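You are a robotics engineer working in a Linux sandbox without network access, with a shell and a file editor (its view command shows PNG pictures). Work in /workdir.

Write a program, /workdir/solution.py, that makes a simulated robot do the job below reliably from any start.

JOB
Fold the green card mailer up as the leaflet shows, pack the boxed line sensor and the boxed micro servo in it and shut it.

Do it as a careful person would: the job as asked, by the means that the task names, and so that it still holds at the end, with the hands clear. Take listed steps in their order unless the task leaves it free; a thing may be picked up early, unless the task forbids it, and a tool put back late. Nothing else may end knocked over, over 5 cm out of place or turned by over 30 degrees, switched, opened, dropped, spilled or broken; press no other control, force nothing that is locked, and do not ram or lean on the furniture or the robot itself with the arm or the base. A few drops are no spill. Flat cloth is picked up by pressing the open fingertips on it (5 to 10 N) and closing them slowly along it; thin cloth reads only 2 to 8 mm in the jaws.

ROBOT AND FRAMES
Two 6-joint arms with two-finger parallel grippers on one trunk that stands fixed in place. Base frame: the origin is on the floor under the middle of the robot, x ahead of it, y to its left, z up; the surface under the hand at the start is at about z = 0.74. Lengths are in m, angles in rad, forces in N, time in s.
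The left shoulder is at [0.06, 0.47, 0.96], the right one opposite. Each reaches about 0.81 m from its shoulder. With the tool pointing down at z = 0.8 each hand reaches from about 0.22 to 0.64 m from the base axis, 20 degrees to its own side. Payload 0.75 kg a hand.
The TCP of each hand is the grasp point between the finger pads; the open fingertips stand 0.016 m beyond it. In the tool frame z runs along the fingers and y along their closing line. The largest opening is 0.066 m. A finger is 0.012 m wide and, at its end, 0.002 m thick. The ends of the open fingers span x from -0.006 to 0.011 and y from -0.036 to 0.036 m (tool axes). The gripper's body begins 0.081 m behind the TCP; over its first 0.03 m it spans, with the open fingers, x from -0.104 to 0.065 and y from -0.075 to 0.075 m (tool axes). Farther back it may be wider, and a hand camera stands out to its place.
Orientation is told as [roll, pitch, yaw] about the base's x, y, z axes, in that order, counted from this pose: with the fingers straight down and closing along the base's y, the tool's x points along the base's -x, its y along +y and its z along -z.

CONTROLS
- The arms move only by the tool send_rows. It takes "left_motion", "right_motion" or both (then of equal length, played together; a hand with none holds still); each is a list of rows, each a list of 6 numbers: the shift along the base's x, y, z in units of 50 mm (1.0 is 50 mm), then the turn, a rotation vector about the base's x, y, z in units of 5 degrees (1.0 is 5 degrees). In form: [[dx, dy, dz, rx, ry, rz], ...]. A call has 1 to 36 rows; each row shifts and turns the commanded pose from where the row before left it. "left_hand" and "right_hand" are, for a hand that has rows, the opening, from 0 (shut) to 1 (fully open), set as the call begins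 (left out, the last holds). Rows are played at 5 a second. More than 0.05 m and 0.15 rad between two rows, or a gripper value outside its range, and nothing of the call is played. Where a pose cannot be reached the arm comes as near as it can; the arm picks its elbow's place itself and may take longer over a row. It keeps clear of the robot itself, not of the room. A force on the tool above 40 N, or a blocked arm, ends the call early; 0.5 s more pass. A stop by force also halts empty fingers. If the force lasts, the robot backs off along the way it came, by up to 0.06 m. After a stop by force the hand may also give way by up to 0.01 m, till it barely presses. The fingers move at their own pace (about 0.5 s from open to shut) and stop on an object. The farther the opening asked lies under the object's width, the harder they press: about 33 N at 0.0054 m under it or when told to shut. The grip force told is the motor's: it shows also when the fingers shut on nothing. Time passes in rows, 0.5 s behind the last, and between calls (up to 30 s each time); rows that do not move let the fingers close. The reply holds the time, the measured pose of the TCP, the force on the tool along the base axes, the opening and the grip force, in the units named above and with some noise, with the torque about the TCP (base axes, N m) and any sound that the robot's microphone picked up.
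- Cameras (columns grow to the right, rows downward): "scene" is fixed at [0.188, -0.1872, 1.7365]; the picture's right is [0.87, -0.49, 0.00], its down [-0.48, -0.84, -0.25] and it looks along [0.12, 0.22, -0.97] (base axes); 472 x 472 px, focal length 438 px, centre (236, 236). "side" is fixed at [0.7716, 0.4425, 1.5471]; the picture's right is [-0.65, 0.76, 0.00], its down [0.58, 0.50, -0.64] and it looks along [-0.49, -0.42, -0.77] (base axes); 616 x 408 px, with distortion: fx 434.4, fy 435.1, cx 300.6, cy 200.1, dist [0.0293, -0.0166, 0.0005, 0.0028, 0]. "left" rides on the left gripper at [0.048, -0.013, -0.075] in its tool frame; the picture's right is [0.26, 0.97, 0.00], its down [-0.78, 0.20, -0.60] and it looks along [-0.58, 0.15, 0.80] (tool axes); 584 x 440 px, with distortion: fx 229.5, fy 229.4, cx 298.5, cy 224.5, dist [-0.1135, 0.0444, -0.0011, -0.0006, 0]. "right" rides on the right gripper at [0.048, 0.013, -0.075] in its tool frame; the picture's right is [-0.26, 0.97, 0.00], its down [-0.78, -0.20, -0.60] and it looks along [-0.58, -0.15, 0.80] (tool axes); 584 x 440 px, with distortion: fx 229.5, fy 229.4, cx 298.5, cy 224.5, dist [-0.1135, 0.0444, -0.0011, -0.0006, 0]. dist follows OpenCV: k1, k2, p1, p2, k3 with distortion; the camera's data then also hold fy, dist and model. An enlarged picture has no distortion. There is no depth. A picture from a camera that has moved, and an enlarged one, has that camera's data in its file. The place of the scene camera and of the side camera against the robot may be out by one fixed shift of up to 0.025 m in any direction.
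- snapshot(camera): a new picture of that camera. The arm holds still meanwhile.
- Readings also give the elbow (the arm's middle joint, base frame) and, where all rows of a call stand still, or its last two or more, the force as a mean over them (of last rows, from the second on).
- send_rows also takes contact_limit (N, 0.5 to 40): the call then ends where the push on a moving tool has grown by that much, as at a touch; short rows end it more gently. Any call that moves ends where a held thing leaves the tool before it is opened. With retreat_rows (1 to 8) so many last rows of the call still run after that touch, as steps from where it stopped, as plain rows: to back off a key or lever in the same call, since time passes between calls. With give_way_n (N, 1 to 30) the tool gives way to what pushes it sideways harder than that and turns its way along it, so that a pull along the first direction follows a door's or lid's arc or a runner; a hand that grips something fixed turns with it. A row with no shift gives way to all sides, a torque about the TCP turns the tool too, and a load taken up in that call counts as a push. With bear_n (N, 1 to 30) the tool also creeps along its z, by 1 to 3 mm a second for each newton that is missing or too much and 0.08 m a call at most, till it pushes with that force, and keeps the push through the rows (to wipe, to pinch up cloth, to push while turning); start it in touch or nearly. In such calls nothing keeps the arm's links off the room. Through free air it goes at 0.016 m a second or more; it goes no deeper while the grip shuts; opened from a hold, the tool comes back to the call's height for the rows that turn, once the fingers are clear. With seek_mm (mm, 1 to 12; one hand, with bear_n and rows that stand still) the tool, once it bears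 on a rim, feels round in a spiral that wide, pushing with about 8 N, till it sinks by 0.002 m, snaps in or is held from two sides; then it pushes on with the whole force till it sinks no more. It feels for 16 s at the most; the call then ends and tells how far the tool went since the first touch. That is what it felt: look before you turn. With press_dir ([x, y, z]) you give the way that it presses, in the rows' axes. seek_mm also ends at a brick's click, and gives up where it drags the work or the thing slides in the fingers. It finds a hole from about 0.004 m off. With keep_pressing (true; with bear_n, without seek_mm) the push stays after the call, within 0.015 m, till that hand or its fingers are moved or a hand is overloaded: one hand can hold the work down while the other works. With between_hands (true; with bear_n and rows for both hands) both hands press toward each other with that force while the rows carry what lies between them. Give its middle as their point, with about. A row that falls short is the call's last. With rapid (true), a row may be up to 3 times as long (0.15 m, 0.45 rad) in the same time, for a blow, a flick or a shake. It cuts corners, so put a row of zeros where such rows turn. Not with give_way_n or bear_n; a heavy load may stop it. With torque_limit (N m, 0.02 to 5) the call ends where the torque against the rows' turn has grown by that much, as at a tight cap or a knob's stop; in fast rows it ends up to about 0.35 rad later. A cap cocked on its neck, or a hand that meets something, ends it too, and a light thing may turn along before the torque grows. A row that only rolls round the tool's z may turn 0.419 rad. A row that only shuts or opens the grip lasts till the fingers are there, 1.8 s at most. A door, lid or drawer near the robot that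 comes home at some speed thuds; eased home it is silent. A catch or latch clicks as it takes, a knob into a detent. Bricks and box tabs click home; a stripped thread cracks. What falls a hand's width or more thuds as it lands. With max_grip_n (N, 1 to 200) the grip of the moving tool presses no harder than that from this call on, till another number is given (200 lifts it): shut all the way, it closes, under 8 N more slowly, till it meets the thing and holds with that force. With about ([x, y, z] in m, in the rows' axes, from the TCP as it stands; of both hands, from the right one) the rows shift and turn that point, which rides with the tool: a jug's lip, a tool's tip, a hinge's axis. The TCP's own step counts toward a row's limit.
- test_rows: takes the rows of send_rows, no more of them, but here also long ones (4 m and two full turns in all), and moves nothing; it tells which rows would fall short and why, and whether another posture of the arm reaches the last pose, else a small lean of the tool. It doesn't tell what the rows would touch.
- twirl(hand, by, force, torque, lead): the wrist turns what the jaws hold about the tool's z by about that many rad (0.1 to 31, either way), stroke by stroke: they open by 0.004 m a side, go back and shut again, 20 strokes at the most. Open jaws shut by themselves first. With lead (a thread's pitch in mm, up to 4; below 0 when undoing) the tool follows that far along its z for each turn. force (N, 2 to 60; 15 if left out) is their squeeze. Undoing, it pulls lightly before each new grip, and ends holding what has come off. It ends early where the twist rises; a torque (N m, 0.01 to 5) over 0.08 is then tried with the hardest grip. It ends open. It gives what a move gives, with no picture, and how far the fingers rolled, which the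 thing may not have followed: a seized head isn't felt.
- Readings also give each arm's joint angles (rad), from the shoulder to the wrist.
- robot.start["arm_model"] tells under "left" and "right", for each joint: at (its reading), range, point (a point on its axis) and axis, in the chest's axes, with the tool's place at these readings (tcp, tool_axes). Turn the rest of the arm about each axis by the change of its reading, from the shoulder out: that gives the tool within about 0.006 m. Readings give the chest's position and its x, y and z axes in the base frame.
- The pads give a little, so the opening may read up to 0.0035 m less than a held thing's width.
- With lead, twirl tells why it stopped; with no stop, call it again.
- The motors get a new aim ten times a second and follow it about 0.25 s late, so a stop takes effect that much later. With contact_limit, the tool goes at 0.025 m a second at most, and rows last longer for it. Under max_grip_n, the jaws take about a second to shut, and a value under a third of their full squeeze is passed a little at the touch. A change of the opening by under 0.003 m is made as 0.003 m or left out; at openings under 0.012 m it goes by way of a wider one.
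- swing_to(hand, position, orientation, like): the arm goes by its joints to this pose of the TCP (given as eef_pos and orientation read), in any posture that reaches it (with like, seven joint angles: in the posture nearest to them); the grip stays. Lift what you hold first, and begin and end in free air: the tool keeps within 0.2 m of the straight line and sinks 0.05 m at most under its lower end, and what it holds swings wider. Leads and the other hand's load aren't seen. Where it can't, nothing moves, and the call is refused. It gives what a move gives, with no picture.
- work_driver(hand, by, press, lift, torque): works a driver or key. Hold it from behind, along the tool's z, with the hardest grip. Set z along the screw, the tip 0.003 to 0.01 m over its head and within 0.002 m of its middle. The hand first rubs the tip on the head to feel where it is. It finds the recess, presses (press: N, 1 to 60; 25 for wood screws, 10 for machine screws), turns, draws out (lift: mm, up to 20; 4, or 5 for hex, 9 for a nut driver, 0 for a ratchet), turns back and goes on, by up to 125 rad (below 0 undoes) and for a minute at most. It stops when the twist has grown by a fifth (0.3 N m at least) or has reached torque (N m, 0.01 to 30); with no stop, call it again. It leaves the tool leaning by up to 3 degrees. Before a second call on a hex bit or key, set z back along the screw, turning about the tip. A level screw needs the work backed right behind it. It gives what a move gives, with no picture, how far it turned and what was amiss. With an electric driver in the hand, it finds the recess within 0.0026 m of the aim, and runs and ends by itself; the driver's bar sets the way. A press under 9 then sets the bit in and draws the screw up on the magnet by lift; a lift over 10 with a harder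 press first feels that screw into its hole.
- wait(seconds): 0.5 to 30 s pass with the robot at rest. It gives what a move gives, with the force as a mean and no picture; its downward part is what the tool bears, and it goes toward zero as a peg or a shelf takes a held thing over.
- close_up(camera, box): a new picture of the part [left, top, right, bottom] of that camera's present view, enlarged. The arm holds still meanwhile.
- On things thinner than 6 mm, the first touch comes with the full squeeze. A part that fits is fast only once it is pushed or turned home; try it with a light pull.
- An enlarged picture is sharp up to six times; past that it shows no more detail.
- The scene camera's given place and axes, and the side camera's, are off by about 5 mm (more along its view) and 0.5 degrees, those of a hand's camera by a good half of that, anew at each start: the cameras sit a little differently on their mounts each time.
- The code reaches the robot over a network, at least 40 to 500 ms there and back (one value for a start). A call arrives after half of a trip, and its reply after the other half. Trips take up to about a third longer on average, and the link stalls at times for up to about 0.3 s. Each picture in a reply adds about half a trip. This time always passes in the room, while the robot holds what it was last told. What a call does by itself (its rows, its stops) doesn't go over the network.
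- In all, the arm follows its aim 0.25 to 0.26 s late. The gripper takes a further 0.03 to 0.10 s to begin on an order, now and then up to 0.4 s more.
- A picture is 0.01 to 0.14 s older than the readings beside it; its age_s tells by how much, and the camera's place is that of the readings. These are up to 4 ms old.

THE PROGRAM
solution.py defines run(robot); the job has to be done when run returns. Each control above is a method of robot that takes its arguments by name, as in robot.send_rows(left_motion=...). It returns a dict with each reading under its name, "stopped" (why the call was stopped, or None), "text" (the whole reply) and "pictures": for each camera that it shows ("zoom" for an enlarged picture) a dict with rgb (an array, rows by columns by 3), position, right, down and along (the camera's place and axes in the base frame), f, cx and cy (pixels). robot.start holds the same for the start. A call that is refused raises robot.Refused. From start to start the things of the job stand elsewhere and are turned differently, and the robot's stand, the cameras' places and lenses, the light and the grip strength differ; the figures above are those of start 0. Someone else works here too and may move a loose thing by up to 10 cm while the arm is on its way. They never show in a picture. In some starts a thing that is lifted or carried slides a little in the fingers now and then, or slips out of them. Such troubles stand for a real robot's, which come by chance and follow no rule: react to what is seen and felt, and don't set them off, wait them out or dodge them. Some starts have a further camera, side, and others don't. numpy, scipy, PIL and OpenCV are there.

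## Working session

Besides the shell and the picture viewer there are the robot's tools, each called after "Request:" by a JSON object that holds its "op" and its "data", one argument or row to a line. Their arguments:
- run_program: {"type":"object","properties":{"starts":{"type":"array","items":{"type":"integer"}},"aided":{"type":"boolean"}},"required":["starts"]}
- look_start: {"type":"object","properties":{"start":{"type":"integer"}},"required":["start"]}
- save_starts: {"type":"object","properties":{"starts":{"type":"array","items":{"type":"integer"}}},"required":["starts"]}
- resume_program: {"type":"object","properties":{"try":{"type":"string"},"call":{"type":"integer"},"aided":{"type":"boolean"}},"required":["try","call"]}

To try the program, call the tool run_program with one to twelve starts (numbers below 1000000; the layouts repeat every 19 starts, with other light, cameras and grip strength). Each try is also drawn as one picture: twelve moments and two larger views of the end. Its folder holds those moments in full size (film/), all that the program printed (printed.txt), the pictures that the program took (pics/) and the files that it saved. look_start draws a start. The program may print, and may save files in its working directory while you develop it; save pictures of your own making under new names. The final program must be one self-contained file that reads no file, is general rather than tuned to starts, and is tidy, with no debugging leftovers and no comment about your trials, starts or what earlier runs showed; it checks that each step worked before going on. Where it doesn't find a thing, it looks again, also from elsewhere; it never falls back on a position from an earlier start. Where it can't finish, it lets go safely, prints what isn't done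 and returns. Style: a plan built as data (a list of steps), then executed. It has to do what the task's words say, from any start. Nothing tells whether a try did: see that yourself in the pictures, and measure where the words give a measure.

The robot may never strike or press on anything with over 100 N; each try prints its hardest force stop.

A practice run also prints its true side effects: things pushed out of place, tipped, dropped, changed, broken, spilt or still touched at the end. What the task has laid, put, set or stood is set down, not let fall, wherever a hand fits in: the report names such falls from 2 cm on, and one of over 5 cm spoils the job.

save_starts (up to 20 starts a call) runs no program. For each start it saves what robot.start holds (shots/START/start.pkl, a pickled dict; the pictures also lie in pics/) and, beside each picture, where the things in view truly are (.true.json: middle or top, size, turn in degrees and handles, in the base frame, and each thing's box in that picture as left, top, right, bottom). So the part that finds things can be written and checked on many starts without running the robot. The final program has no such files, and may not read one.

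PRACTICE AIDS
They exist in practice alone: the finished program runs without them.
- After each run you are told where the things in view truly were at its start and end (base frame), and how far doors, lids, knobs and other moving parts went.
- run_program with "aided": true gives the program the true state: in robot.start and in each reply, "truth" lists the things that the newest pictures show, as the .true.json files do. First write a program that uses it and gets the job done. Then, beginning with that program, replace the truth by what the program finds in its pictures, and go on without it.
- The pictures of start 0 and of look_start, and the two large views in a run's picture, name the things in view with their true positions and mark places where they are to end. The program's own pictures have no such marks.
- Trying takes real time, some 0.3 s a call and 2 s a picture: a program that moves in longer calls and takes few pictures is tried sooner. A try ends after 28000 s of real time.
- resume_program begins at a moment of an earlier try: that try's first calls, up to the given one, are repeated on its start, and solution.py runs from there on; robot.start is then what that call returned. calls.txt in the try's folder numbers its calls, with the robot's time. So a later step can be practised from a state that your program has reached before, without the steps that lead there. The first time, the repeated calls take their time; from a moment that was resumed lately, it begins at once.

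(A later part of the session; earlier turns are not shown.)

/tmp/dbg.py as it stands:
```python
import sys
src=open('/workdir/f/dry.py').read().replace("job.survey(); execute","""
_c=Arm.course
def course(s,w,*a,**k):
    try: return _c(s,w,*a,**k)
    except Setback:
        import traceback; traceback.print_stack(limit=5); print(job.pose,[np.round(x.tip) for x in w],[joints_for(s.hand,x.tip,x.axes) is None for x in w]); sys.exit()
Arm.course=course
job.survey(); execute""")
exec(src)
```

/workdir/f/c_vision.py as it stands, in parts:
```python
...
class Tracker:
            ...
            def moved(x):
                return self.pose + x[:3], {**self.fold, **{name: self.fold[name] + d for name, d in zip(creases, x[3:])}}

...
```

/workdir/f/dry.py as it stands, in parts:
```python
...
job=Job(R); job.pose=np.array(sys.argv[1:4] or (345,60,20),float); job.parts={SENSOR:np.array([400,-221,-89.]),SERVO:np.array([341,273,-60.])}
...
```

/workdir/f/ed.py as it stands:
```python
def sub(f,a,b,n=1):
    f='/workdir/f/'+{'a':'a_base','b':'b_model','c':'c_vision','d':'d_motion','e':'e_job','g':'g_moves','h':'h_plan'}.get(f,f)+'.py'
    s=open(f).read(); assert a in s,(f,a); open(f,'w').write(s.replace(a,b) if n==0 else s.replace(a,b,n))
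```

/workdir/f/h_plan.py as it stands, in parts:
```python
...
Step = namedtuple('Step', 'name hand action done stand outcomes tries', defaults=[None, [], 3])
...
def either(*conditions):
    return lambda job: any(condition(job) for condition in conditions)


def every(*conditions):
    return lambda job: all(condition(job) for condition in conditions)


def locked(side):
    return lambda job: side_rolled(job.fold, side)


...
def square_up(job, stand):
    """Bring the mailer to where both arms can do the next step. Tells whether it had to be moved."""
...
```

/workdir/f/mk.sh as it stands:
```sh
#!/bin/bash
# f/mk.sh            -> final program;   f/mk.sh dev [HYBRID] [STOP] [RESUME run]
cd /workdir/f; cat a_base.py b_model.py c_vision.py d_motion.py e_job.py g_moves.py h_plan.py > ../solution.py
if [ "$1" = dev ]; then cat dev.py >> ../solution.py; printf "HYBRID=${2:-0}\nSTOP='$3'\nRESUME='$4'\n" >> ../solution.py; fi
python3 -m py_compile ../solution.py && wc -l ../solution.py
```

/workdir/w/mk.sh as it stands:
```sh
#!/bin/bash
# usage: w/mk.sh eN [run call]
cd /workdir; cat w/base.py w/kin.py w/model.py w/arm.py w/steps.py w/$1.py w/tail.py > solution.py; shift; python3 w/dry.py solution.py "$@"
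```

```bash
cd /workdir/f; python3 - <<'E'
from ed import sub
sub('h','''    return [Step(roll, side, roll_side, every(locked(side), either(clicked, lambda job: job.tries[roll] > job.tries[press])),
''','''    return [Step(roll, side, roll_side, either(clicked, every(locked(side), lambda job: job.tries[roll] > job.tries[press])),
''')
E
cat dry.py | head -63 | cut -c1-200
```

```text
"""Kinematic dry run of the plan: python3 f/dry.py [x y yaw]"""
import sys,pickle,os
for f in('a_base','b_model','c_vision','d_motion','e_job','g_moves','h_plan'): exec(compile(open(f'/workdir/f/{f}.py').read(),f,'exec'))
from scipy.spatial import cKDTree
BOX={'rail':((-20,25),(-65,65),(-111,-81)),'body':((-28,28),(-25,25),(-260,-111)),'d405':((-104,-20),(-22,22),(-130,-81)),'pod':((25,65),(-28,28),(-100,-72))}
def boxpts(x,y,z,n=4): return np.array([(a,b,c) for a in np.linspace(*x,n) for b in np.linspace(*y,n+2) for c in np.linspace(*z,3)])
BODY=np.vstack([boxpts(*b) for b in BOX.values()])
def grip_pts(g): return np.vstack([BODY]+[[(x,s*(g/2+y),15.6-d) for x in(-1.3-min(d*.38,24),8.45+min(d*.38,24)) for y in(d*.115,1.3+min(d*.34,38))] for s in(1,-1) for d in(0,10,25,45,70,97)])
G=np.array([(a,b,0) for a in np.arange(-114,280,6.) for b in np.arange(-222,222,6.)]); own=panel_at(G); PO=np.r_[own[own>=0],RIM.owner]; PL=np.vstack([G[own>=0],RIM.point])
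def card_gap(h,q,g,X):
    t,R=tip_pose(h,q); X=(X-t)@R+TCP_TO_TIP; out={}
    for k,b in BOX.items():
        b=np.array(b); d=np.linalg.norm(np.maximum(0,np.maximum(b[:,0]-X,X-b[:,1])),axis=1); out[h[0]+k+'-'+NAMES[PO[d.argmin()]]]=d.min()
    dd=15.6-X[:,2]; y=np.abs(X[:,1])-g/2; d=np.maximum(np.maximum(np.abs(X[:,0]-3.6)-4.9-np.minimum(.38*dd,24),np.maximum(-dd,dd-100)),np.maximum(.115*dd-y,y-1.3-np.minimum(.34*dd,38)))
    out[h[0]+'finger-'+NAMES[PO[d.argmin()]]]=d.min(); return out
class R:
    class Refused(Exception): pass
    start=pickle.load(open('/workdir/shots/7/start.pkl','rb'))
LOG=[]; T=[0]; GAP=dict(WIDE_OPEN)
def play(s,targets,count,carrying,options):
    fr=sys._getframe(1)
    while fr.f_code.co_name in('move','approach','make_up'): fr=fr.f_back
    for h in HANDS: GAP[h]=options.get(h+'_hand',GAP[h]/66.6)*66.6
    LOG.append((f'{fr.f_code.co_name}:{fr.f_lineno}',[{h:(targets[h][i] if h in targets else s.arms[h].target())[:6] for h in HANDS} for i in range(count)],dict(GAP),job.pose.copy())); T[0]+=count*.2+
    for h in targets:
        a=s.arms[h]; a.aim=targets[h][-1]; a.joints=a.aim[:6]; t,a.axes=tip_pose(h,a.joints); a.tcp=t-a.axes@TCP_TO_TIP; a.gap=max(GAP[h],1.7)
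        if fr.f_code.co_name=='pick_up' and GAP[h]==0: a.gap=fr.f_locals['part'].size[1]-1
Rig.play=play; Rig.wait=lambda s,t:T.__setitem__(0,T[0]+t); Job.glance=lambda s:None; Job.follow=lambda s,b:None; Rig.look=lambda *a:None
def find_part(view,part,c,span,**k): return job.parts[part]
def report(before,after):
    for k,(tag,qs,g,pose) in enumerate(LOG):
        w={'table':999,'plate':999,'hands':999,'q4':9,'lim':9}; gaps={}; fold=before if k<2 else after if k>=len(LOG)-2 else None
        if fold: X=carried(fold_up(fold),PO,PL)@turn(Z,pose[2]).T+(*pose[:2],0)
        for q in qs:
            P={}
            for h in HANDS:
                t,A=tip_pose(h,q[h]); P[h]=t+(grip_pts(g[h])-TCP_TO_TIP)@A.T
                w['table']=min(w['table'],P[h][:288,2].min()); w['plate']=min(w['plate'],np.maximum(P[h][:,0]-177,P[h][:,2]-93).min()); w['q4']=min(w['q4'],q[h][4])
                w['lim']=min(w['lim'],(q[h]-[-3,-1.815,0.45,-3.05,-1.83,-3.05]).min(),([3,1.27,3.107,3.05,2.2,3.05]-q[h]).min())
                if fold:
                    for a,v in card_gap(h,q[h],g[h],X).items(): gaps[a]=min(gaps.get(a,99),v)
            w['hands']=min(w['hands'],cKDTree(P['left']).query(P['right'])[0].min())
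        bad=[f'{a}={v:.2f}' for a,v in w.items() if v<{'table':9,'plate':26,'hands':20,'q4':.22,'lim':.1}[a]]+[f'{a}={v:.0f}' for a,v in gaps.items() if v<((6 if k<2 else -9) if 'finger' in a else 12)
        if bad: print('   ',tag,*bad)
    LOG.clear()
def survey(s,expected=None,*_):
    before=dict(s.fold); s.fold={**s.fold,**(expected or {})}
    if 'front ear in' in CUR[0]: s.fold.update(front=80,back=81)
    pass; s.to_lookout(); report(before,s.fold); T[0]+=3
    if CUR[0].startswith('pack'): p=SERVO if 'servo' in CUR[0] else SENSOR; s.packed.add(p); s.parts[p]=np.r_[s.to_work_frame((5,p.berth,0))[:2],0]
    if 'aside' in CUR[0]: p=SERVO if 'servo' in CUR[0] else SENSOR; s.parts[p][1]=375*np.sign(s.parts[p][1])
    for h in HANDS: s.clicks[h]+=2*(h in CUR[0] and 'click' in CUR[0])
    if 'front wall up' in CUR[0] and len(sys.argv)>6: s.pose=np.array(sys.argv[4:7],float)
    CUR[0]=''
Job.survey=survey; Job.check_contents=lambda s:None; CUR=['']; old=Site.__init__
def init(s,*a):
    old(s,*a); st=sys._getframe(1).f_locals.get('step')
    if st: CUR[0]=st.name; print(round(T[0]),st.name) if os.environ.get('V') else None
Site.__init__=init
job=Job(R); job.pose=np.array(sys.argv[1:4] or (345,60,20),float); job.parts={SENSOR:np.array([400,-221,-89.]),SERVO:np.array([341,273,-60.])}
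job.to_lookout()
for wp in SIGHTING_POSES+[OTHER_LOOKOUT]+PART_LOOKOUTS+[LOOKOUT]: job.rig.move(both(wp),220,by_joints=True)
job.survey(); execute(job,PLAN); print('sim time',round(T[0]))
```

```bash
cd /workdir/f; sed -i "s/for h in HANDS: s.clicks\[h\]+=2\*(h in CUR\[0\] and 'click' in CUR\[0\])/for h in HANDS: s.clicks[h]+=2*(h in CUR[0] and 'click' in CUR[0])\n    if os.environ.get('ST') and 'raise the' in CUR[0]: s.fold.update(zip([CUR[0].split()[2]+x for x in(' outer',' top',' inner')],map(float,os.environ['ST'].split())))/" dry.py; python3 /tmp/dbg.py 349 2 1 393 20 0 | grep -v "raise_wing\|crease_walls\|set_back\|set_front\|set_ear" | tail -30; for st in "21 46 3" "51 51 66" "90 70 115"; do echo ST $st; ST="$st" python3 /tmp/dbg.py 349 2 1 393 20 0 | grep "roll_side\|sim" | sort -u | head; done; python3 margins.py roll tuck lid
```

```text
    set_wing:365 lrail-left wing=8
sim time 924
ST 21 46 3
    roll_side:252 lim=0.08
    roll_side:253 lim=0.08
    roll_side:254 lim=0.08
sim time 924
ST 51 51 66
    roll_side:252 rfinger-right inner=-3
sim time 924
ST 90 70 115
sim time 923
sim time 906
== roll the left side wall over 62
 x 365  0.14plate274  0.11plate276 |  0.14plate274  0.11plate276 |  0.12J6   253  0.11plate276
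 x 380  0.21plate258  0.18plate277 |  0.19J6   253  0.16J2   260 |  0.10J6   253  0.11J2   260
 x 395  0.26J6   253  0.13J2   260 |  0.17J6   253  0.08J2   260 |  0.09J6   253  0.02J2   260
 x 410  0.24J6   253  0.04J2   260 |  0.16J6   253 -0.03J2   260 |  0.08J6   253 -1.00reach260
== crease the tuck flap 23
 x 365  0.20plate414  0.20plate414 |  0.20plate414  0.20plate414 |  0.20plate414  0.20plate414
 x 380  0.22plate414  0.22plate414 |  0.22plate414  0.22plate414 |  0.22plate414  0.22plate414
 x 395  0.22plate414  0.22plate414 |  0.22plate414  0.22plate414 |  0.22plate414  0.10J3   410
 x 410  0.22plate414  0.22plate414 |  0.22plate414  0.14J3   410 |  0.22plate414 -1.00reach410
== shut the lid 27
 x 365  0.11plate448  0.11plate448 |  0.11plate448  0.11plate448 |  0.11plate448  0.11plate448
 x 380  0.19plate448  0.18plate448 |  0.19plate448  0.18plate448 |  0.19plate448  0.12J3   395
 x 395  0.26plate448  0.26plate448 |  0.26plate448  0.19J3   395 |  0.23J3   395 -1.00reach395
 x 410  0.34plate448  0.23J3   395 |  0.28J3   395 -0.06J3   395 |  0.04J3   395 -1.00reach395
```

```bash
cd /workdir/f; grep -c carry_tray ../runs/046_start*/log.txt | tr '\n' ' '; python3 - <<'E'
from ed import sub
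sub('h','''def square_up(job, stand):
    """Bring the mailer to where both arms can do the next step. Tells whether it had to be moved."""
    if ((stand[0] <= job.pose) & (job.pose <= stand[1])).all():
        return False
''','''def square_up(job, stand, strictly):
    """Bring the mailer to where both arms can do the next step. Tells whether it had to be moved."""
    if (abs(job.pose - stand.mean(0)) <= np.ptp(stand, axis=0) * (0.36 if strictly else 0.5)).all():
        return False
''')
sub('h','''            if step.stand is None or not square_up(job, step.stand):
                attempt = job.tries[step.name]
                if attempt''','''            attempt = job.tries[step.name]
            if step.stand is None or not square_up(job, step.stand, strictly=attempt > 0):
                if attempt''')
E
python3 /tmp/dbg.py 349 2 1 | tail -1; ./mk.sh dev 0
```

```text
../runs/046_start0/log.txt:27 ../runs/046_start11/log.txt:0 ../runs/046_start12/log.txt:0 ../runs/046_start15/log.txt:36 ../runs/046_start2/log.txt:0 ../runs/046_start5/log.txt:27 ../runs/046_start7/log.txt:27 ../runs/046_start9/log.txt:0 sim time 906
1703 ../solution.py
```

Request:
{"op": "run_program", "data": {
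  "starts": [0,1,3,4,6,8,10,13,14,16,17,18],
  "aided": true
}}

```text
start 0: the program ran to its end; ended at 974 s after 448 calls; force stops 1, the hardest at 40 N; side effects: none; picture: runs/047_start0/film.png
truly, at the start (base frame, m): green card mailer middle [0.332, -0.052, 0.741], turned -90.0 degrees; boxed line sensor middle [0.369, -0.335, 0.748], turned -106.0 degrees; green card mailer inside top [0.336, -0.052, 0.743], turned -90.0 degrees; boxed micro servo middle [0.408, 0.312, 0.748], turned -118.0 degrees; green card mailer right inner wall middle [0.333, -0.24, 0.741], turned to 0.0 degrees (shut 90.0, open 0.0); green card mailer right lid wing middle [0.498, -0.155, 0.741], turned to 0.0 degrees (shut 90.0, open 0.0); green card mailer right back ear middle [0.415, -0.165, 0.741], turned to 0.0 degrees (shut 90.0, open 0.0); green card mailer right wall top middle [0.333, -0.208, 0.741], turned to 0.0 degrees (shut 90.0, open 0.0); green card mailer right outer wall middle [0.332, -0.175, 0.741], turned to -0.0 degrees (shut 90.0, open 0.0); green card mailer left front ear middle [0.25, 0.062, 0.741], turned to -0.0 degrees (shut 90.0, open 0.0); green card mailer left outer wall middle [0.332, 0.071, 0.741], turned to -0.0 degrees (shut 90.0, open 0.0); green card mailer left wall top middle [0.332, 0.104, 0.741], turned to 0.0 degrees (shut 90.0, open 0.0); green card mailer left inner wall middle [0.332, 0.136, 0.741], turned to 0.0 degrees (shut 90.0, open 0.0); green card mailer front wall middle [0.249, -0.052, 0.741], turned to 0.0 degrees (shut 90.0, open 0.0); green card mailer left back ear middle [0.414, 0.062, 0.741], turned to 0.0 degrees (shut 90.0, open 0.0); green card mailer lid middle [0.498, -0.051, 0.741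], turned to -0.0 degrees (shut 90.0, open 0.0)
truly, at the end (base frame, m): green card mailer middle [0.413, 0.016, 0.741], turned -88.0 degrees; boxed line sensor middle [0.414, -0.018, 0.751], turned 2.0 degrees; green card mailer inside top [0.417, 0.016, 0.743], turned -88.0 degrees; boxed micro servo middle [0.42, 0.057, 0.751], turned -177.0 degrees; green card mailer left wall top middle [0.409, 0.106, 0.8], turned to 93.3 degrees (shut 90.0, open 0.0); green card mailer left front ear middle [0.377, 0.105, 0.771], turned to 89.4 degrees (shut 90.0, open 0.0); green card mailer right wall top middle [0.416, -0.074, 0.8], turned to 92.8 degrees (shut 90.0, open 0.0); green card mailer left outer wall middle [0.409, 0.109, 0.771], turned to 89.5 degrees (shut 90.0, open 0.0); green card mailer left lid wing middle [0.414, 0.097, 0.784], turned to 92.7 degrees (shut 90.0, open 0.0); green card mailer left inner wall middle [0.409, 0.102, 0.771], turned to 86.0 degrees (shut 90.0, open 0.0); green card mailer right front ear middle [0.384, -0.076, 0.771], turned to 89.4 degrees (shut 90.0, open 0.0); green card mailer left back ear middle [0.442, 0.107, 0.772], turned to 89.4 degrees (shut 90.0, open 0.0); green card mailer right outer wall middle [0.416, -0.078, 0.771], turned to 89.5 degrees (shut 90.0, open 0.0); green card mailer right lid wing middle [0.421, -0.064, 0.784], turned to 94.6 degrees (shut 90.0, open 0.0); green card mailer right inner wall middle [0.416, -0.071, 0.771], turned to 86.5 degrees (shut 90.0, open 0.0); green card mailer right back ear middle [0.449, -0.073, 0.772], turned to 89.4 degrees (shut 90.0, open 0.0)
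truly, parts that move: green card mailer right inner wall turns from 90 (shut) to 0 (open) degrees: 0 at the start, 0 to 109.4 on the way, 86.5 at the end; green card mailer right lid wing turns from 90 (shut) to 0 (open) degrees: 0 at the start, -0.7 to 161.7 on the way, 94.6 at the end; green card mailer right back ear turns from 90 (shut) to 0 (open) degrees: 0 at the start, -61.7 to 151.5 on the way, 89.4 at the end; green card mailer right wall top turns from 90 (shut) to 0 (open) degrees: 0 at the start, -0.9 to 98.8 on the way, 92.8 at the end; green card mailer right outer wall turns from 90 (shut) to 0 (open) degrees: -0 at the start, -0.7 to 90.6 on the way, 89.5 at the end; green card mailer left front ear turns from 90 (shut) to 0 (open) degrees: -0 at the start, -57.5 to 153.5 on the way, 89.4 at the end; green card mailer left outer wall turns from 90 (shut) to 0 (open) degrees: -0 at the start, -0 to 90.7 on the way, 89.5 at the end; green card mailer left wall top turns from 90 (shut) to 0 (open) degrees: 0 at the start, -0.2 to 98.3 on the way, 93.3 at the end
Setback while trying to turn the left wing in: stopped in row 7 (right hand): the force on the tool passed its limit at 40 N (the readings are from after the stop); the commanded pose is now the measured one
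The mailer is folded, packed and shut.
t 972.7 {'square the mailer up': 3, 'raise a wing': 2, 'turn the left wing in': 2}

start 1: the program ran to its end; ended at 872 s after 440 calls; force stops 1, the hardest at 40 N; side effects: none; picture: runs/047_start1/film.png
truly, at the start (base frame, m): green card mailer middle [0.312, -0.067, 0.741], turned -59.0 degrees; boxed line sensor middle [0.358, -0.329, 0.748], turned -87.0 degrees; green card mailer inside top [0.316, -0.065, 0.743], turned -59.0 degrees; boxed micro servo middle [0.404, 0.285, 0.748], turned -67.0 degrees; green card mailer left lid wing middle [0.402, 0.107, 0.741], turned to 0.0 degrees (shut 90.0, open 0.0); green card mailer left back ear middle [0.325, 0.073, 0.741], turned to 0.0 degrees (shut 90.0, open 0.0); green card mailer lid middle [0.454, 0.018, 0.741], turned to -0.0 degrees (shut 90.0, open 0.0); green card mailer right outer wall middle [0.375, -0.173, 0.741], turned to -0.0 degrees (shut 90.0, open 0.0); green card mailer right wall top middle [0.391, -0.201, 0.741], turned to 0.0 degrees (shut 90.0, open 0.0); green card mailer right inner wall middle [0.408, -0.229, 0.741], turned to 0.0 degrees (shut 90.0, open 0.0); green card mailer right front ear middle [0.299, -0.206, 0.741], turned to -0.0 degrees (shut 90.0, open 0.0); green card mailer tuck flap middle [0.522, 0.057, 0.741], turned to -0.0 degrees (shut 90.0, open 0.0); green card mailer back wall middle [0.384, -0.024, 0.741], turned to -0.0 degrees (shut 90.0, open 0.0); green card mailer right back ear middle [0.441, -0.123, 0.741], turned to 0.0 degrees (shut 90.0, open 0.0); green card mailer left outer wall middle [0.249, 0.039, 0.741], turned to -0.0 degrees (shut 90.0, open 0.0); green card mailer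 left wall top middle [0.233, 0.067, 0.741], turned to 0.0 degrees (shut 90.0, open 0.0)
truly, at the end (base frame, m): green card mailer middle [0.395, 0.014, 0.741], turned -91.0 degrees; boxed line sensor middle [0.401, -0.018, 0.751], turned -1.0 degrees; green card mailer inside top [0.399, 0.014, 0.743], turned -91.0 degrees; boxed micro servo middle [0.403, 0.054, 0.751], turned -179.0 degrees; green card mailer left wall top middle [0.396, 0.105, 0.801], turned to 81.6 degrees (shut 90.0, open 0.0); green card mailer left front ear middle [0.364, 0.105, 0.771], turned to 89.4 degrees (shut 90.0, open 0.0); green card mailer left outer wall middle [0.396, 0.108, 0.771], turned to 89.5 degrees (shut 90.0, open 0.0); green card mailer right wall top middle [0.393, -0.076, 0.801], turned to 89.7 degrees (shut 90.0, open 0.0); green card mailer left inner wall middle [0.396, 0.101, 0.773], turned to 97.6 degrees (shut 90.0, open 0.0); green card mailer left lid wing middle [0.404, 0.097, 0.776], turned to 89.0 degrees (shut 90.0, open 0.0); green card mailer left back ear middle [0.43, 0.104, 0.772], turned to 89.4 degrees (shut 90.0, open 0.0); green card mailer right front ear middle [0.361, -0.075, 0.771], turned to 89.4 degrees (shut 90.0, open 0.0); green card mailer right outer wall middle [0.393, -0.079, 0.771], turned to 89.5 degrees (shut 90.0, open 0.0); green card mailer right inner wall middle [0.394, -0.072, 0.772], turned to 89.6 degrees (shut 90.0, open 0.0); green card mailer right lid wing middle [0.402, -0.067, 0.776], turned to 93.1 degrees (shut 90.0, open 0.0); green card mailer right back ear middle [0.427, -0.076, 0.772], turned to 89.4 degrees (shut 90.0, open 0.0)
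truly, parts that move: green card mailer left lid wing turns from 90 (shut) to 0 (open) degrees: 0 at the start, -18.5 to 155.4 on the way, 89 at the end; green card mailer left back ear turns from 90 (shut) to 0 (open) degrees: 0 at the start, -60.5 to 153.2 on the way, 89.4 at the end; green card mailer lid turns from 90 (shut) to 0 (open) degrees: -0 at the start, -5.3 to 98.8 on the way, 98.8 at the end; green card mailer right outer wall turns from 90 (shut) to 0 (open) degrees: -0 at the start, -0.3 to 90.7 on the way, 89.5 at the end; green card mailer right wall top turns from 90 (shut) to 0 (open) degrees: 0 at the start, -1 to 99.4 on the way, 89.7 at the end; green card mailer right inner wall turns from 90 (shut) to 0 (open) degrees: 0 at the start, 0 to 103.5 on the way, 89.6 at the end; green card mailer right front ear turns from 90 (shut) to 0 (open) degrees: -0 at the start, -69.8 to 153.9 on the way, 89.4 at the end; green card mailer tuck flap turns from 90 (shut) to 0 (open) degrees: -0 at the start, -0 to 115.6 on the way, 79.7 at the end
Setback while trying to turn the left wing in: stopped in row 5 (right hand): the force on the tool passed its limit at 40 N (the readings are from after the stop); the commanded pose is now the measured one
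The mailer is folded, packed and shut.
t 872.1 {'square the mailer up': 3, 'turn the left wing in': 2, 'turn the right wing in': 2}

start 3: the program ran to its end; ended at 923 s after 441 calls; force stops 0; side effects: none; picture: runs/047_start3/film.png
truly, at the start (base frame, m): green card mailer middle [0.367, 0.047, 0.741], turned -109.0 degrees; boxed line sensor middle [0.418, -0.215, 0.748], turned -63.0 degrees; green card mailer inside top [0.371, 0.046, 0.743], turned -109.0 degrees; boxed micro servo middle [0.398, 0.407, 0.748], turned -97.0 degrees; green card mailer left wall top middle [0.419, 0.195, 0.741], turned to 0.0 degrees (shut 90.0, open 0.0); green card mailer left inner wall middle [0.429, 0.225, 0.741], turned to 0.0 degrees (shut 90.0, open 0.0); green card mailer left outer wall middle [0.408, 0.164, 0.741], turned to -0.0 degrees (shut 90.0, open 0.0); green card mailer right wall top middle [0.316, -0.1, 0.741], turned to 0.0 degrees (shut 90.0, open 0.0); green card mailer right outer wall middle [0.327, -0.069, 0.741], turned to -0.0 degrees (shut 90.0, open 0.0); green card mailer left front ear middle [0.327, 0.182, 0.741], turned to -0.0 degrees (shut 90.0, open 0.0); green card mailer right inner wall middle [0.305, -0.13, 0.741], turned to 0.0 degrees (shut 90.0, open 0.0); green card mailer right back ear middle [0.407, -0.087, 0.741], turned to 0.0 degrees (shut 90.0, open 0.0); green card mailer left back ear middle [0.482, 0.128, 0.741], turned to 0.0 degrees (shut 90.0, open 0.0); green card mailer right front ear middle [0.252, -0.033, 0.741], turned to -0.0 degrees (shut 90.0, open 0.0); green card mailer right lid wing middle [0.49, -0.105, 0.741], turned to 0.0 degrees (shut 90.0, open 0.0); green card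 mailer back wall middle [0.446, 0.02, 0.741], turned to -0.0 degrees (shut 90.0, open 0.0)
truly, at the end (base frame, m): green card mailer middle [0.39, 0.004, 0.741], turned -91.0 degrees; boxed line sensor middle [0.403, -0.372, 0.748], turned -63.0 degrees; green card mailer inside top [0.394, 0.004, 0.743], turned -91.0 degrees; boxed micro servo middle [0.403, 0.041, 0.751], turned 170.0 degrees; green card mailer right lid wing middle [0.441, -0.1, 0.853], turned to -0.5 degrees (shut 90.0, open 0.0); green card mailer left lid wing middle [0.444, 0.107, 0.853], turned to -5.1 degrees (shut 90.0, open 0.0); green card mailer right wall top middle [0.389, -0.086, 0.801], turned to 80.8 degrees (shut 90.0, open 0.0); green card mailer left wall top middle [0.391, 0.094, 0.801], turned to 80.3 degrees (shut 90.0, open 0.0); green card mailer right outer wall middle [0.389, -0.089, 0.771], turned to 89.6 degrees (shut 90.0, open 0.0); green card mailer left front ear middle [0.361, 0.094, 0.769], turned to 89.5 degrees (shut 90.0, open 0.0); green card mailer right front ear middle [0.359, -0.086, 0.769], turned to 89.5 degrees (shut 90.0, open 0.0); green card mailer left outer wall middle [0.391, 0.097, 0.771], turned to 89.6 degrees (shut 90.0, open 0.0); green card mailer right inner wall middle [0.389, -0.082, 0.773], turned to 98.4 degrees (shut 90.0, open 0.0); green card mailer left inner wall middle [0.391, 0.09, 0.773], turned to 98.9 degrees (shut 90.0, open 0.0); green card mailer right back ear middle [0.419, -0.086, 0.769], turned to 89.5 degrees (shut 90.0, open 0.0); green card mailer left back ear middle [0.42, 0.094, 0.769], turned to 89.5 degrees (shut 90.0, open 0.0)
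truly, parts that move: green card mailer left wall top turns from 90 (shut) to 0 (open) degrees: 0 at the start, -0.2 to 97.8 on the way, 80.3 at the end; green card mailer left inner wall turns from 90 (shut) to 0 (open) degrees: 0 at the start, 0 to 110.1 on the way, 98.9 at the end; green card mailer left outer wall turns from 90 (shut) to 0 (open) degrees: -0 at the start, -0 to 91.1 on the way, 89.6 at the end; green card mailer right wall top turns from 90 (shut) to 0 (open) degrees: 0 at the start, -1 to 98.9 on the way, 80.8 at the end; green card mailer right outer wall turns from 90 (shut) to 0 (open) degrees: -0 at the start, -2 to 91.2 on the way, 89.6 at the end; green card mailer left front ear turns from 90 (shut) to 0 (open) degrees: -0 at the start, -52.3 to 153.3 on the way, 89.5 at the end; green card mailer right inner wall turns from 90 (shut) to 0 (open) degrees: 0 at the start, 0 to 110.8 on the way, 98.4 at the end; green card mailer right back ear turns from 90 (shut) to 0 (open) degrees: 0 at the start, -64.2 to 152.5 on the way, 89.5 at the end
Setback while trying to pack the boxed micro servo: the boxed micro servo is not between the fingers
Setback while trying to pack the boxed micro servo: the boxed micro servo is no longer there
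Setback while trying to pack the boxed micro servo: the boxed micro servo is no longer there
Setback while trying to pack the boxed micro servo: the boxed micro servo is no longer there
Stopping: could not pack the boxed micro servo.
Not done: pack the boxed micro servo; pack the boxed line sensor; turn the left wing in; turn the right wing in; crease the tuck flap; shut the lid
t 922.5 {'square the mailer up': 6, 'raise a wing': 2, 'pack the boxed micro servo': 5}

start 4: the program ran to its end; ended at 873 s after 397 calls; force stops 0; side effects: post box right dust is still touched; post box right roll is still touched; picture: runs/047_start4/film.png
truly, at the start (base frame, m): green card mailer middle [0.306, 0.0, 0.741], turned -108.0 degrees; boxed line sensor middle [0.343, -0.345, 0.748], turned -80.0 degrees; green card mailer inside top [0.31, -0.001, 0.743], turned -108.0 degrees; boxed micro servo middle [0.392, 0.308, 0.748], turned -100.0 degrees; green card mailer right back ear middle [0.348, -0.134, 0.741], turned to 0.0 degrees (shut 90.0, open 0.0); green card mailer right lid wing middle [0.431, -0.151, 0.741], turned to 0.0 degrees (shut 90.0, open 0.0); green card mailer left outer wall middle [0.345, 0.117, 0.741], turned to -0.0 degrees (shut 90.0, open 0.0); green card mailer right inner wall middle [0.247, -0.178, 0.741], turned to 0.0 degrees (shut 90.0, open 0.0); green card mailer right wall top middle [0.257, -0.148, 0.741], turned to 0.0 degrees (shut 90.0, open 0.0); green card mailer left wall top middle [0.355, 0.148, 0.741], turned to 0.0 degrees (shut 90.0, open 0.0); green card mailer right outer wall middle [0.267, -0.117, 0.741], turned to -0.0 degrees (shut 90.0, open 0.0); green card mailer left inner wall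 middle [0.365, 0.179, 0.741], turned to 0.0 degrees (shut 90.0, open 0.0); green card mailer left front ear middle [0.264, 0.134, 0.741], turned to -0.0 degrees (shut 90.0, open 0.0); green card mailer left back ear middle [0.42, 0.082, 0.741], turned to 0.0 degrees (shut 90.0, open 0.0); green card mailer back wall middle [0.385, -0.026, 0.741], turned to -0.0 degrees (shut 90.0, open 0.0); green card mailer lid middle [0.463, -0.052, 0.741], turned to -0.0 degrees (shut 90.0, open 0.0)
truly, at the end (base frame, m): green card mailer middle [0.37, -0.285, 0.841], turned -8.0 degrees; boxed line sensor middle [0.349, -0.301, 0.821], turned 98.0 degrees; green card mailer inside top [0.368, -0.282, 0.842], turned -8.0 degrees; boxed micro servo middle [0.326, -0.299, 0.788], turned -82.0 degrees; green card mailer right lid wing middle [0.312, -0.277, 0.966], turned to 127.8 degrees (shut 90.0, open 0.0); green card mailer right wall top middle [0.373, -0.306, 0.946], turned to 92.9 degrees (shut 90.0, open 0.0); green card mailer right inner wall middle [0.395, -0.299, 0.927], turned to 86.4 degrees (shut 90.0, open 0.0); green card mailer right outer wall middle [0.399, -0.3, 0.933], turned to 89.5 degrees (shut 90.0, open 0.0); green card mailer right back ear middle [0.394, -0.269, 0.936], turned to 89.5 degrees (shut 90.0, open 0.0); green card mailer right front ear middle [0.402, -0.33, 0.924], turned to 89.4 degrees (shut 90.0, open 0.0); green card mailer lid middle [0.271, -0.255, 0.912], turned to -2.7 degrees (shut 90.0, open 0.0); green card mailer back wall middle [0.338, -0.239, 0.867], turned to 89.5 degrees (shut 90.0, open 0.0); green card mailer tuck flap middle [0.213, -0.282, 0.95], turned to 35.7 degrees (shut 90.0, open 0.0); green card mailer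 front wall middle [0.354, -0.346, 0.846], turned to 87.0 degrees (shut 90.0, open 0.0); green card mailer left lid wing middle [0.227, -0.269, 0.842], turned to 92.4 degrees (shut 90.0, open 0.0); green card mailer left wall top middle [0.27, -0.291, 0.799], turned to 81.2 degrees (shut 90.0, open 0.0)
truly, parts that move: green card mailer right back ear turns from 90 (shut) to 0 (open) degrees: 0 at the start, -62.9 to 155.3 on the way, 89.5 at the end; green card mailer right lid wing turns from 90 (shut) to 0 (open) degrees: 0 at the start, 0 to 163 on the way, 127.8 at the end; green card mailer left outer wall turns from 90 (shut) to 0 (open) degrees: -0 at the start, -0 to 90.5 on the way, 89.6 at the end; green card mailer right inner wall turns from 90 (shut) to 0 (open) degrees: 0 at the start, 0 to 109 on the way, 86.4 at the end; green card mailer right wall top turns from 90 (shut) to 0 (open) degrees: 0 at the start, -1.1 to 99.1 on the way, 92.9 at the end; green card mailer left wall top turns from 90 (shut) to 0 (open) degrees: 0 at the start, -0.2 to 99.3 on the way, 81.2 at the end; green card mailer right outer wall turns from 90 (shut) to 0 (open) degrees: -0 at the start, -2 to 90.5 on the way, 89.5 at the end; green card mailer left inner wall turns from 90 (shut) to 0 (open) degrees: 0 at the start, 0 to 106.7 on the way, 98 at the end
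Stopping: the mailer cannot be made out in the pictures.
Not done: crease the tuck flap; shut the lid
t 872.9 {'square the mailer up': 2}

start 6: the program ran to its end; ended at 924 s after 459 calls; force stops 0; side effects: none; picture: runs/047_start6/film.png
truly, at the start (base frame, m): green card mailer middle [0.309, 0.076, 0.741], turned -75.0 degrees; boxed line sensor middle [0.372, -0.299, 0.748], turned -118.0 degrees; green card mailer inside top [0.313, 0.077, 0.743], turned -75.0 degrees; boxed micro servo middle [0.341, 0.377, 0.748], turned -56.0 degrees; green card mailer right inner wall middle [0.356, -0.106, 0.741], turned to 0.0 degrees (shut 90.0, open 0.0); green card mailer right wall top middle [0.348, -0.075, 0.741], turned to 0.0 degrees (shut 90.0, open 0.0); green card mailer right outer wall middle [0.34, -0.043, 0.741], turned to -0.0 degrees (shut 90.0, open 0.0); green card mailer right front ear middle [0.258, -0.054, 0.741], turned to -0.0 degrees (shut 90.0, open 0.0); green card mailer right back ear middle [0.417, -0.013, 0.741], turned to 0.0 degrees (shut 90.0, open 0.0); green card mailer left back ear middle [0.36, 0.207, 0.741], turned to 0.0 degrees (shut 90.0, open 0.0); green card mailer left lid wing middle [0.444, 0.218, 0.741], turned to 0.0 degrees (shut 90.0, open 0.0); green card mailer left wall top middle [0.27, 0.227, 0.741], turned to 0.0 degrees (shut 90.0, open 0.0); green card mailer left outer wall middle [0.278, 0.195, 0.741], turned to -0.0 degrees (shut 90.0, open 0.0); green card mailer left inner wall middle [0.262, 0.258, 0.741], turned to 0.0 degrees (shut 90.0, open 0.0); green card mailer front wall middle [0.229, 0.055, 0.741], turned to 0.0 degrees (shut 90.0, open 0.0); green card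 mailer right lid wing middle [0.496, 0.018, 0.741], turned to 0.0 degrees (shut 90.0, open 0.0)
truly, at the end (base frame, m): green card mailer middle [0.393, 0.0, 0.741], turned -91.0 degrees; boxed line sensor middle [0.373, -0.372, 0.748], turned -118.0 degrees; green card mailer inside top [0.397, 0.0, 0.743], turned -91.0 degrees; boxed micro servo middle [0.395, 0.04, 0.751], turned 178.0 degrees; green card mailer right lid wing middle [0.442, -0.104, 0.853], turned to 0.2 degrees (shut 90.0, open 0.0); green card mailer left lid wing middle [0.449, 0.103, 0.853], turned to -5.2 degrees (shut 90.0, open 0.0); green card mailer left wall top middle [0.395, 0.09, 0.801], turned to 80.3 degrees (shut 90.0, open 0.0); green card mailer right wall top middle [0.391, -0.09, 0.801], turned to 80.3 degrees (shut 90.0, open 0.0); green card mailer left front ear middle [0.363, 0.091, 0.771], turned to 89.5 degrees (shut 90.0, open 0.0); green card mailer left outer wall middle [0.395, 0.094, 0.771], turned to 89.6 degrees (shut 90.0, open 0.0); green card mailer right front ear middle [0.359, -0.089, 0.771], turned to 89.5 degrees (shut 90.0, open 0.0); green card mailer right outer wall middle [0.391, -0.093, 0.771], turned to 89.6 degrees (shut 90.0, open 0.0); green card mailer left inner wall middle [0.395, 0.087, 0.773], turned to 98.9 degrees (shut 90.0, open 0.0); green card mailer right inner wall middle [0.391, -0.086, 0.773], turned to 98.9 degrees (shut 90.0, open 0.0); green card mailer right back ear middle [0.421, -0.091, 0.769], turned to 89.5 degrees (shut 90.0, open 0.0); green card mailer left back ear middle [0.425, 0.09, 0.769], turned to 89.5 degrees (shut 90.0, open 0.0)
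truly, parts that move: green card mailer right inner wall turns from 90 (shut) to 0 (open) degrees: 0 at the start, 0 to 109.8 on the way, 98.9 at the end; green card mailer right wall top turns from 90 (shut) to 0 (open) degrees: 0 at the start, -1 to 99 on the way, 80.3 at the end; green card mailer right outer wall turns from 90 (shut) to 0 (open) degrees: -0 at the start, -1.9 to 90.5 on the way, 89.6 at the end; green card mailer right front ear turns from 90 (shut) to 0 (open) degrees: -0 at the start, -58.2 to 152.7 on the way, 89.5 at the end; green card mailer right back ear turns from 90 (shut) to 0 (open) degrees: 0 at the start, -66.4 to 152.8 on the way, 89.5 at the end; green card mailer left back ear turns from 90 (shut) to 0 (open) degrees: 0 at the start, -65.1 to 155 on the way, 89.5 at the end; green card mailer left lid wing turns from 90 (shut) to 0 (open) degrees: 0 at the start, -23.2 to 98.5 on the way, -5.2 at the end; green card mailer left wall top turns from 90 (shut) to 0 (open) degrees: 0 at the start, -0.2 to 98.9 on the way, 80.3 at the end
Setback while trying to pack the boxed micro servo: the boxed micro servo is no longer there
Setback while trying to pack the boxed micro servo: the boxed micro servo is no longer there
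Setback while trying to pack the boxed micro servo: the boxed micro servo is no longer there
Setback while trying to pack the boxed micro servo: the boxed micro servo is no longer there
Stopping: could not pack the boxed micro servo.
Not done: pack the boxed micro servo; pack the boxed line sensor; turn the left wing in; turn the right wing in; crease the tuck flap; shut the lid
t 923.9 {'square the mailer up': 6, 'turn the left front ear in': 4, 'pack the boxed micro servo': 5}

start 8: the program ran to its end; ended at 997 s after 468 calls; force stops 0; side effects: post box left roll is still touched; post box left dust is still touched; picture: runs/047_start8/film.png
truly, at the start (base frame, m): green card mailer middle [0.338, 0.054, 0.741], turned -65.0 degrees; boxed line sensor middle [0.378, -0.289, 0.748], turned -98.0 degrees; green card mailer inside top [0.341, 0.056, 0.743], turned -65.0 degrees; boxed micro servo middle [0.392, 0.313, 0.748], turned -119.0 degrees; green card mailer left outer wall middle [0.285, 0.165, 0.741], turned to -0.0 degrees (shut 90.0, open 0.0); green card mailer left back ear middle [0.363, 0.192, 0.741], turned to 0.0 degrees (shut 90.0, open 0.0); green card mailer left wall top middle [0.271, 0.195, 0.741], turned to 0.0 degrees (shut 90.0, open 0.0); green card mailer left inner wall middle [0.257, 0.224, 0.741], turned to 0.0 degrees (shut 90.0, open 0.0); green card mailer back wall middle [0.413, 0.09, 0.741], turned to -0.0 degrees (shut 90.0, open 0.0); green card mailer left front ear middle [0.215, 0.122, 0.741], turned to -0.0 degrees (shut 90.0, open 0.0); green card mailer front wall middle [0.262, 0.018, 0.741], turned to 0.0 degrees (shut 90.0, open 0.0); green card mailer left lid wing middle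 [0.443, 0.219, 0.741], turned to 0.0 degrees (shut 90.0, open 0.0); green card mailer right front ear middle [0.312, -0.084, 0.741], turned to -0.0 degrees (shut 90.0, open 0.0); green card mailer right wall top middle [0.404, -0.087, 0.741], turned to 0.0 degrees (shut 90.0, open 0.0); green card mailer right outer wall middle [0.39, -0.057, 0.741], turned to -0.0 degrees (shut 90.0, open 0.0); green card mailer lid middle [0.487, 0.125, 0.741], turned to -0.0 degrees (shut 90.0, open 0.0)
truly, at the end (base frame, m): green card mailer middle [0.372, 0.285, 0.845], turned -171.0 degrees; boxed line sensor middle [0.331, 0.298, 0.796], turned -100.0 degrees; green card mailer inside top [0.37, 0.282, 0.847], turned -171.0 degrees; boxed micro servo middle [0.355, 0.308, 0.827], turned 80.0 degrees; green card mailer left lid wing middle [0.315, 0.279, 0.973], turned to 126.5 degrees (shut 90.0, open 0.0); green card mailer left wall top middle [0.378, 0.309, 0.95], turned to 92.8 degrees (shut 90.0, open 0.0); green card mailer left inner wall middle [0.399, 0.301, 0.931], turned to 86.5 degrees (shut 90.0, open 0.0); green card mailer left outer wall middle [0.403, 0.302, 0.937], turned to 89.5 degrees (shut 90.0, open 0.0); green card mailer left back ear middle [0.396, 0.271, 0.941], turned to 89.4 degrees (shut 90.0, open 0.0); green card mailer left front ear middle [0.407, 0.332, 0.927], turned to 89.4 degrees (shut 90.0, open 0.0); green card mailer lid middle [0.274, 0.256, 0.92], turned to -2.3 degrees (shut 90.0, open 0.0); green card mailer back wall middle [0.34, 0.24, 0.874], turned to 87.5 degrees (shut 90.0, open 0.0); green card mailer front wall middle [0.358, 0.346, 0.849], turned to 87.0 degrees (shut 90.0, open 0.0); green card mailer tuck flap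 middle [0.217, 0.285, 0.957], turned to 39.3 degrees (shut 90.0, open 0.0); green card mailer right lid wing middle [0.228, 0.269, 0.851], turned to 93.6 degrees (shut 90.0, open 0.0); green card mailer right wall top middle [0.272, 0.292, 0.805], turned to 80.5 degrees (shut 90.0, open 0.0)
truly, parts that move: green card mailer left outer wall turns from 90 (shut) to 0 (open) degrees: -0 at the start, -0 to 90.5 on the way, 89.5 at the end; green card mailer left back ear turns from 90 (shut) to 0 (open) degrees: 0 at the start, -64 to 153.3 on the way, 89.4 at the end; green card mailer left wall top turns from 90 (shut) to 0 (open) degrees: 0 at the start, -0.2 to 98.7 on the way, 92.8 at the end; green card mailer left inner wall turns from 90 (shut) to 0 (open) degrees: 0 at the start, 0 to 110.5 on the way, 86.5 at the end; green card mailer back wall turns from 90 (shut) to 0 (open) degrees: -0 at the start, -0.1 to 158.3 on the way, 87.5 at the end; green card mailer left front ear turns from 90 (shut) to 0 (open) degrees: -0 at the start, -48.7 to 154.2 on the way, 89.4 at the end; green card mailer front wall turns from 90 (shut) to 0 (open) degrees: 0 at the start, 0 to 153.9 on the way, 87 at the end; green card mailer left lid wing turns from 90 (shut) to 0 (open) degrees: 0 at the start, -21.9 to 163 on the way, 126.5 at the end
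Stopping: the mailer cannot be made out in the pictures.
Not done: crease the tuck flap; shut the lid
t 997.2 {'square the mailer up': 3, 'roll the left side wall over': 2}

start 10: the program ran to its end; ended at 827 s after 409 calls; force stops 0; side effects: post box left roll is still touched; post box left dust is still touched; picture: runs/047_start10/film.png
truly, at the start (base frame, m): green card mailer middle [0.299, -0.09, 0.741], turned -98.0 degrees; boxed line sensor middle [0.391, -0.301, 0.748], turned -78.0 degrees; green card mailer inside top [0.303, -0.091, 0.743], turned -98.0 degrees; boxed micro servo middle [0.411, 0.331, 0.748], turned -109.0 degrees; green card mailer left inner wall middle [0.324, 0.096, 0.741], turned to 0.0 degrees (shut 90.0, open 0.0); green card mailer left wall top middle [0.319, 0.064, 0.741], turned to 0.0 degrees (shut 90.0, open 0.0); green card mailer left outer wall middle [0.315, 0.032, 0.741], turned to -0.0 degrees (shut 90.0, open 0.0); green card mailer left back ear middle [0.395, 0.011, 0.741], turned to 0.0 degrees (shut 90.0, open 0.0); green card mailer left front ear middle [0.232, 0.033, 0.741], turned to -0.0 degrees (shut 90.0, open 0.0); green card mailer right back ear middle [0.365, -0.214, 0.741], turned to 0.0 degrees (shut 90.0, open 0.0); green card mailer right outer wall middle [0.282, -0.212, 0.741], turned to -0.0 degrees (shut 90.0, open 0.0); green card mailer left lid wing middle [0.477, -0.01, 0.741], turned to 0.0 degrees (shut 90.0, open 0.0); green card mailer right wall top middle [0.278, -0.245, 0.741], turned to 0.0 degrees (shut 90.0, open 0.0); green card mailer right inner wall middle [0.274, -0.277, 0.741], turned to 0.0 degrees (shut 90.0, open 0.0); green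 card mailer right lid wing middle [0.449, -0.215, 0.741], turned to 0.0 degrees (shut 90.0, open 0.0); green card mailer back wall middle [0.382, -0.101, 0.741], turned to -0.0 degrees (shut 90.0, open 0.0)
truly, at the end (base frame, m): green card mailer middle [0.371, 0.278, 0.845], turned -172.0 degrees; boxed line sensor middle [0.331, 0.292, 0.795], turned -101.0 degrees; green card mailer inside top [0.369, 0.274, 0.846], turned -172.0 degrees; boxed micro servo middle [0.354, 0.301, 0.826], turned 79.0 degrees; green card mailer left lid wing middle [0.31, 0.273, 0.971], turned to 125.1 degrees (shut 90.0, open 0.0); green card mailer left wall top middle [0.374, 0.301, 0.95], turned to 92.7 degrees (shut 90.0, open 0.0); green card mailer left inner wall middle [0.395, 0.293, 0.931], turned to 86.6 degrees (shut 90.0, open 0.0); green card mailer left outer wall middle [0.399, 0.293, 0.937], turned to 89.5 degrees (shut 90.0, open 0.0); green card mailer left back ear middle [0.392, 0.263, 0.941], turned to 89.4 degrees (shut 90.0, open 0.0); green card mailer left front ear middle [0.403, 0.324, 0.927], turned to 89.4 degrees (shut 90.0, open 0.0); green card mailer lid middle [0.269, 0.251, 0.916], turned to -2.3 degrees (shut 90.0, open 0.0); green card mailer back wall middle [0.336, 0.233, 0.872], turned to 87.8 degrees (shut 90.0, open 0.0); green card mailer front wall middle [0.358, 0.34, 0.848], turned to 86.1 degrees (shut 90.0, open 0.0); green card mailer tuck flap middle [0.212, 0.281, 0.953], turned to 36.3 degrees (shut 90.0, open 0.0); green card mailer right lid wing middle [0.226, 0.266, 0.845], turned to 90.7 degrees (shut 90.0, open 0.0); green card mailer right wall top middle [0.272, 0.288, 0.802], turned to 81.1 degrees (shut 90.0, open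 0.0)
truly, parts that move: green card mailer left inner wall turns from 90 (shut) to 0 (open) degrees: 0 at the start, 0 to 109.4 on the way, 86.6 at the end; green card mailer left wall top turns from 90 (shut) to 0 (open) degrees: 0 at the start, -0.1 to 98.7 on the way, 92.7 at the end; green card mailer left outer wall turns from 90 (shut) to 0 (open) degrees: -0 at the start, -0 to 90.7 on the way, 89.5 at the end; green card mailer left back ear turns from 90 (shut) to 0 (open) degrees: 0 at the start, -61.2 to 152.3 on the way, 89.4 at the end; green card mailer left front ear turns from 90 (shut) to 0 (open) degrees: -0 at the start, -57.4 to 153.3 on the way, 89.4 at the end; green card mailer right back ear turns from 90 (shut) to 0 (open) degrees: 0 at the start, -62.5 to 152.7 on the way, 89.5 at the end; green card mailer right outer wall turns from 90 (shut) to 0 (open) degrees: -0 at the start, -0.3 to 90.7 on the way, 89.6 at the end; green card mailer left lid wing turns from 90 (shut) to 0 (open) degrees: 0 at the start, -19.7 to 158.8 on the way, 125.1 at the end
Setback while trying to set the boxed line sensor aside: the boxed line sensor is not between the fingers
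Stopping: the mailer cannot be made out in the pictures.
Not done: crease the tuck flap; shut the lid
t 826.8 {'set the boxed line sensor aside': 2, 'square the mailer up': 2}

start 13: the program ran to its end; ended at 868 s after 409 calls; force stops 0; side effects: post box right roll is still touched; post box right dust is still touched; picture: runs/047_start13/film.png
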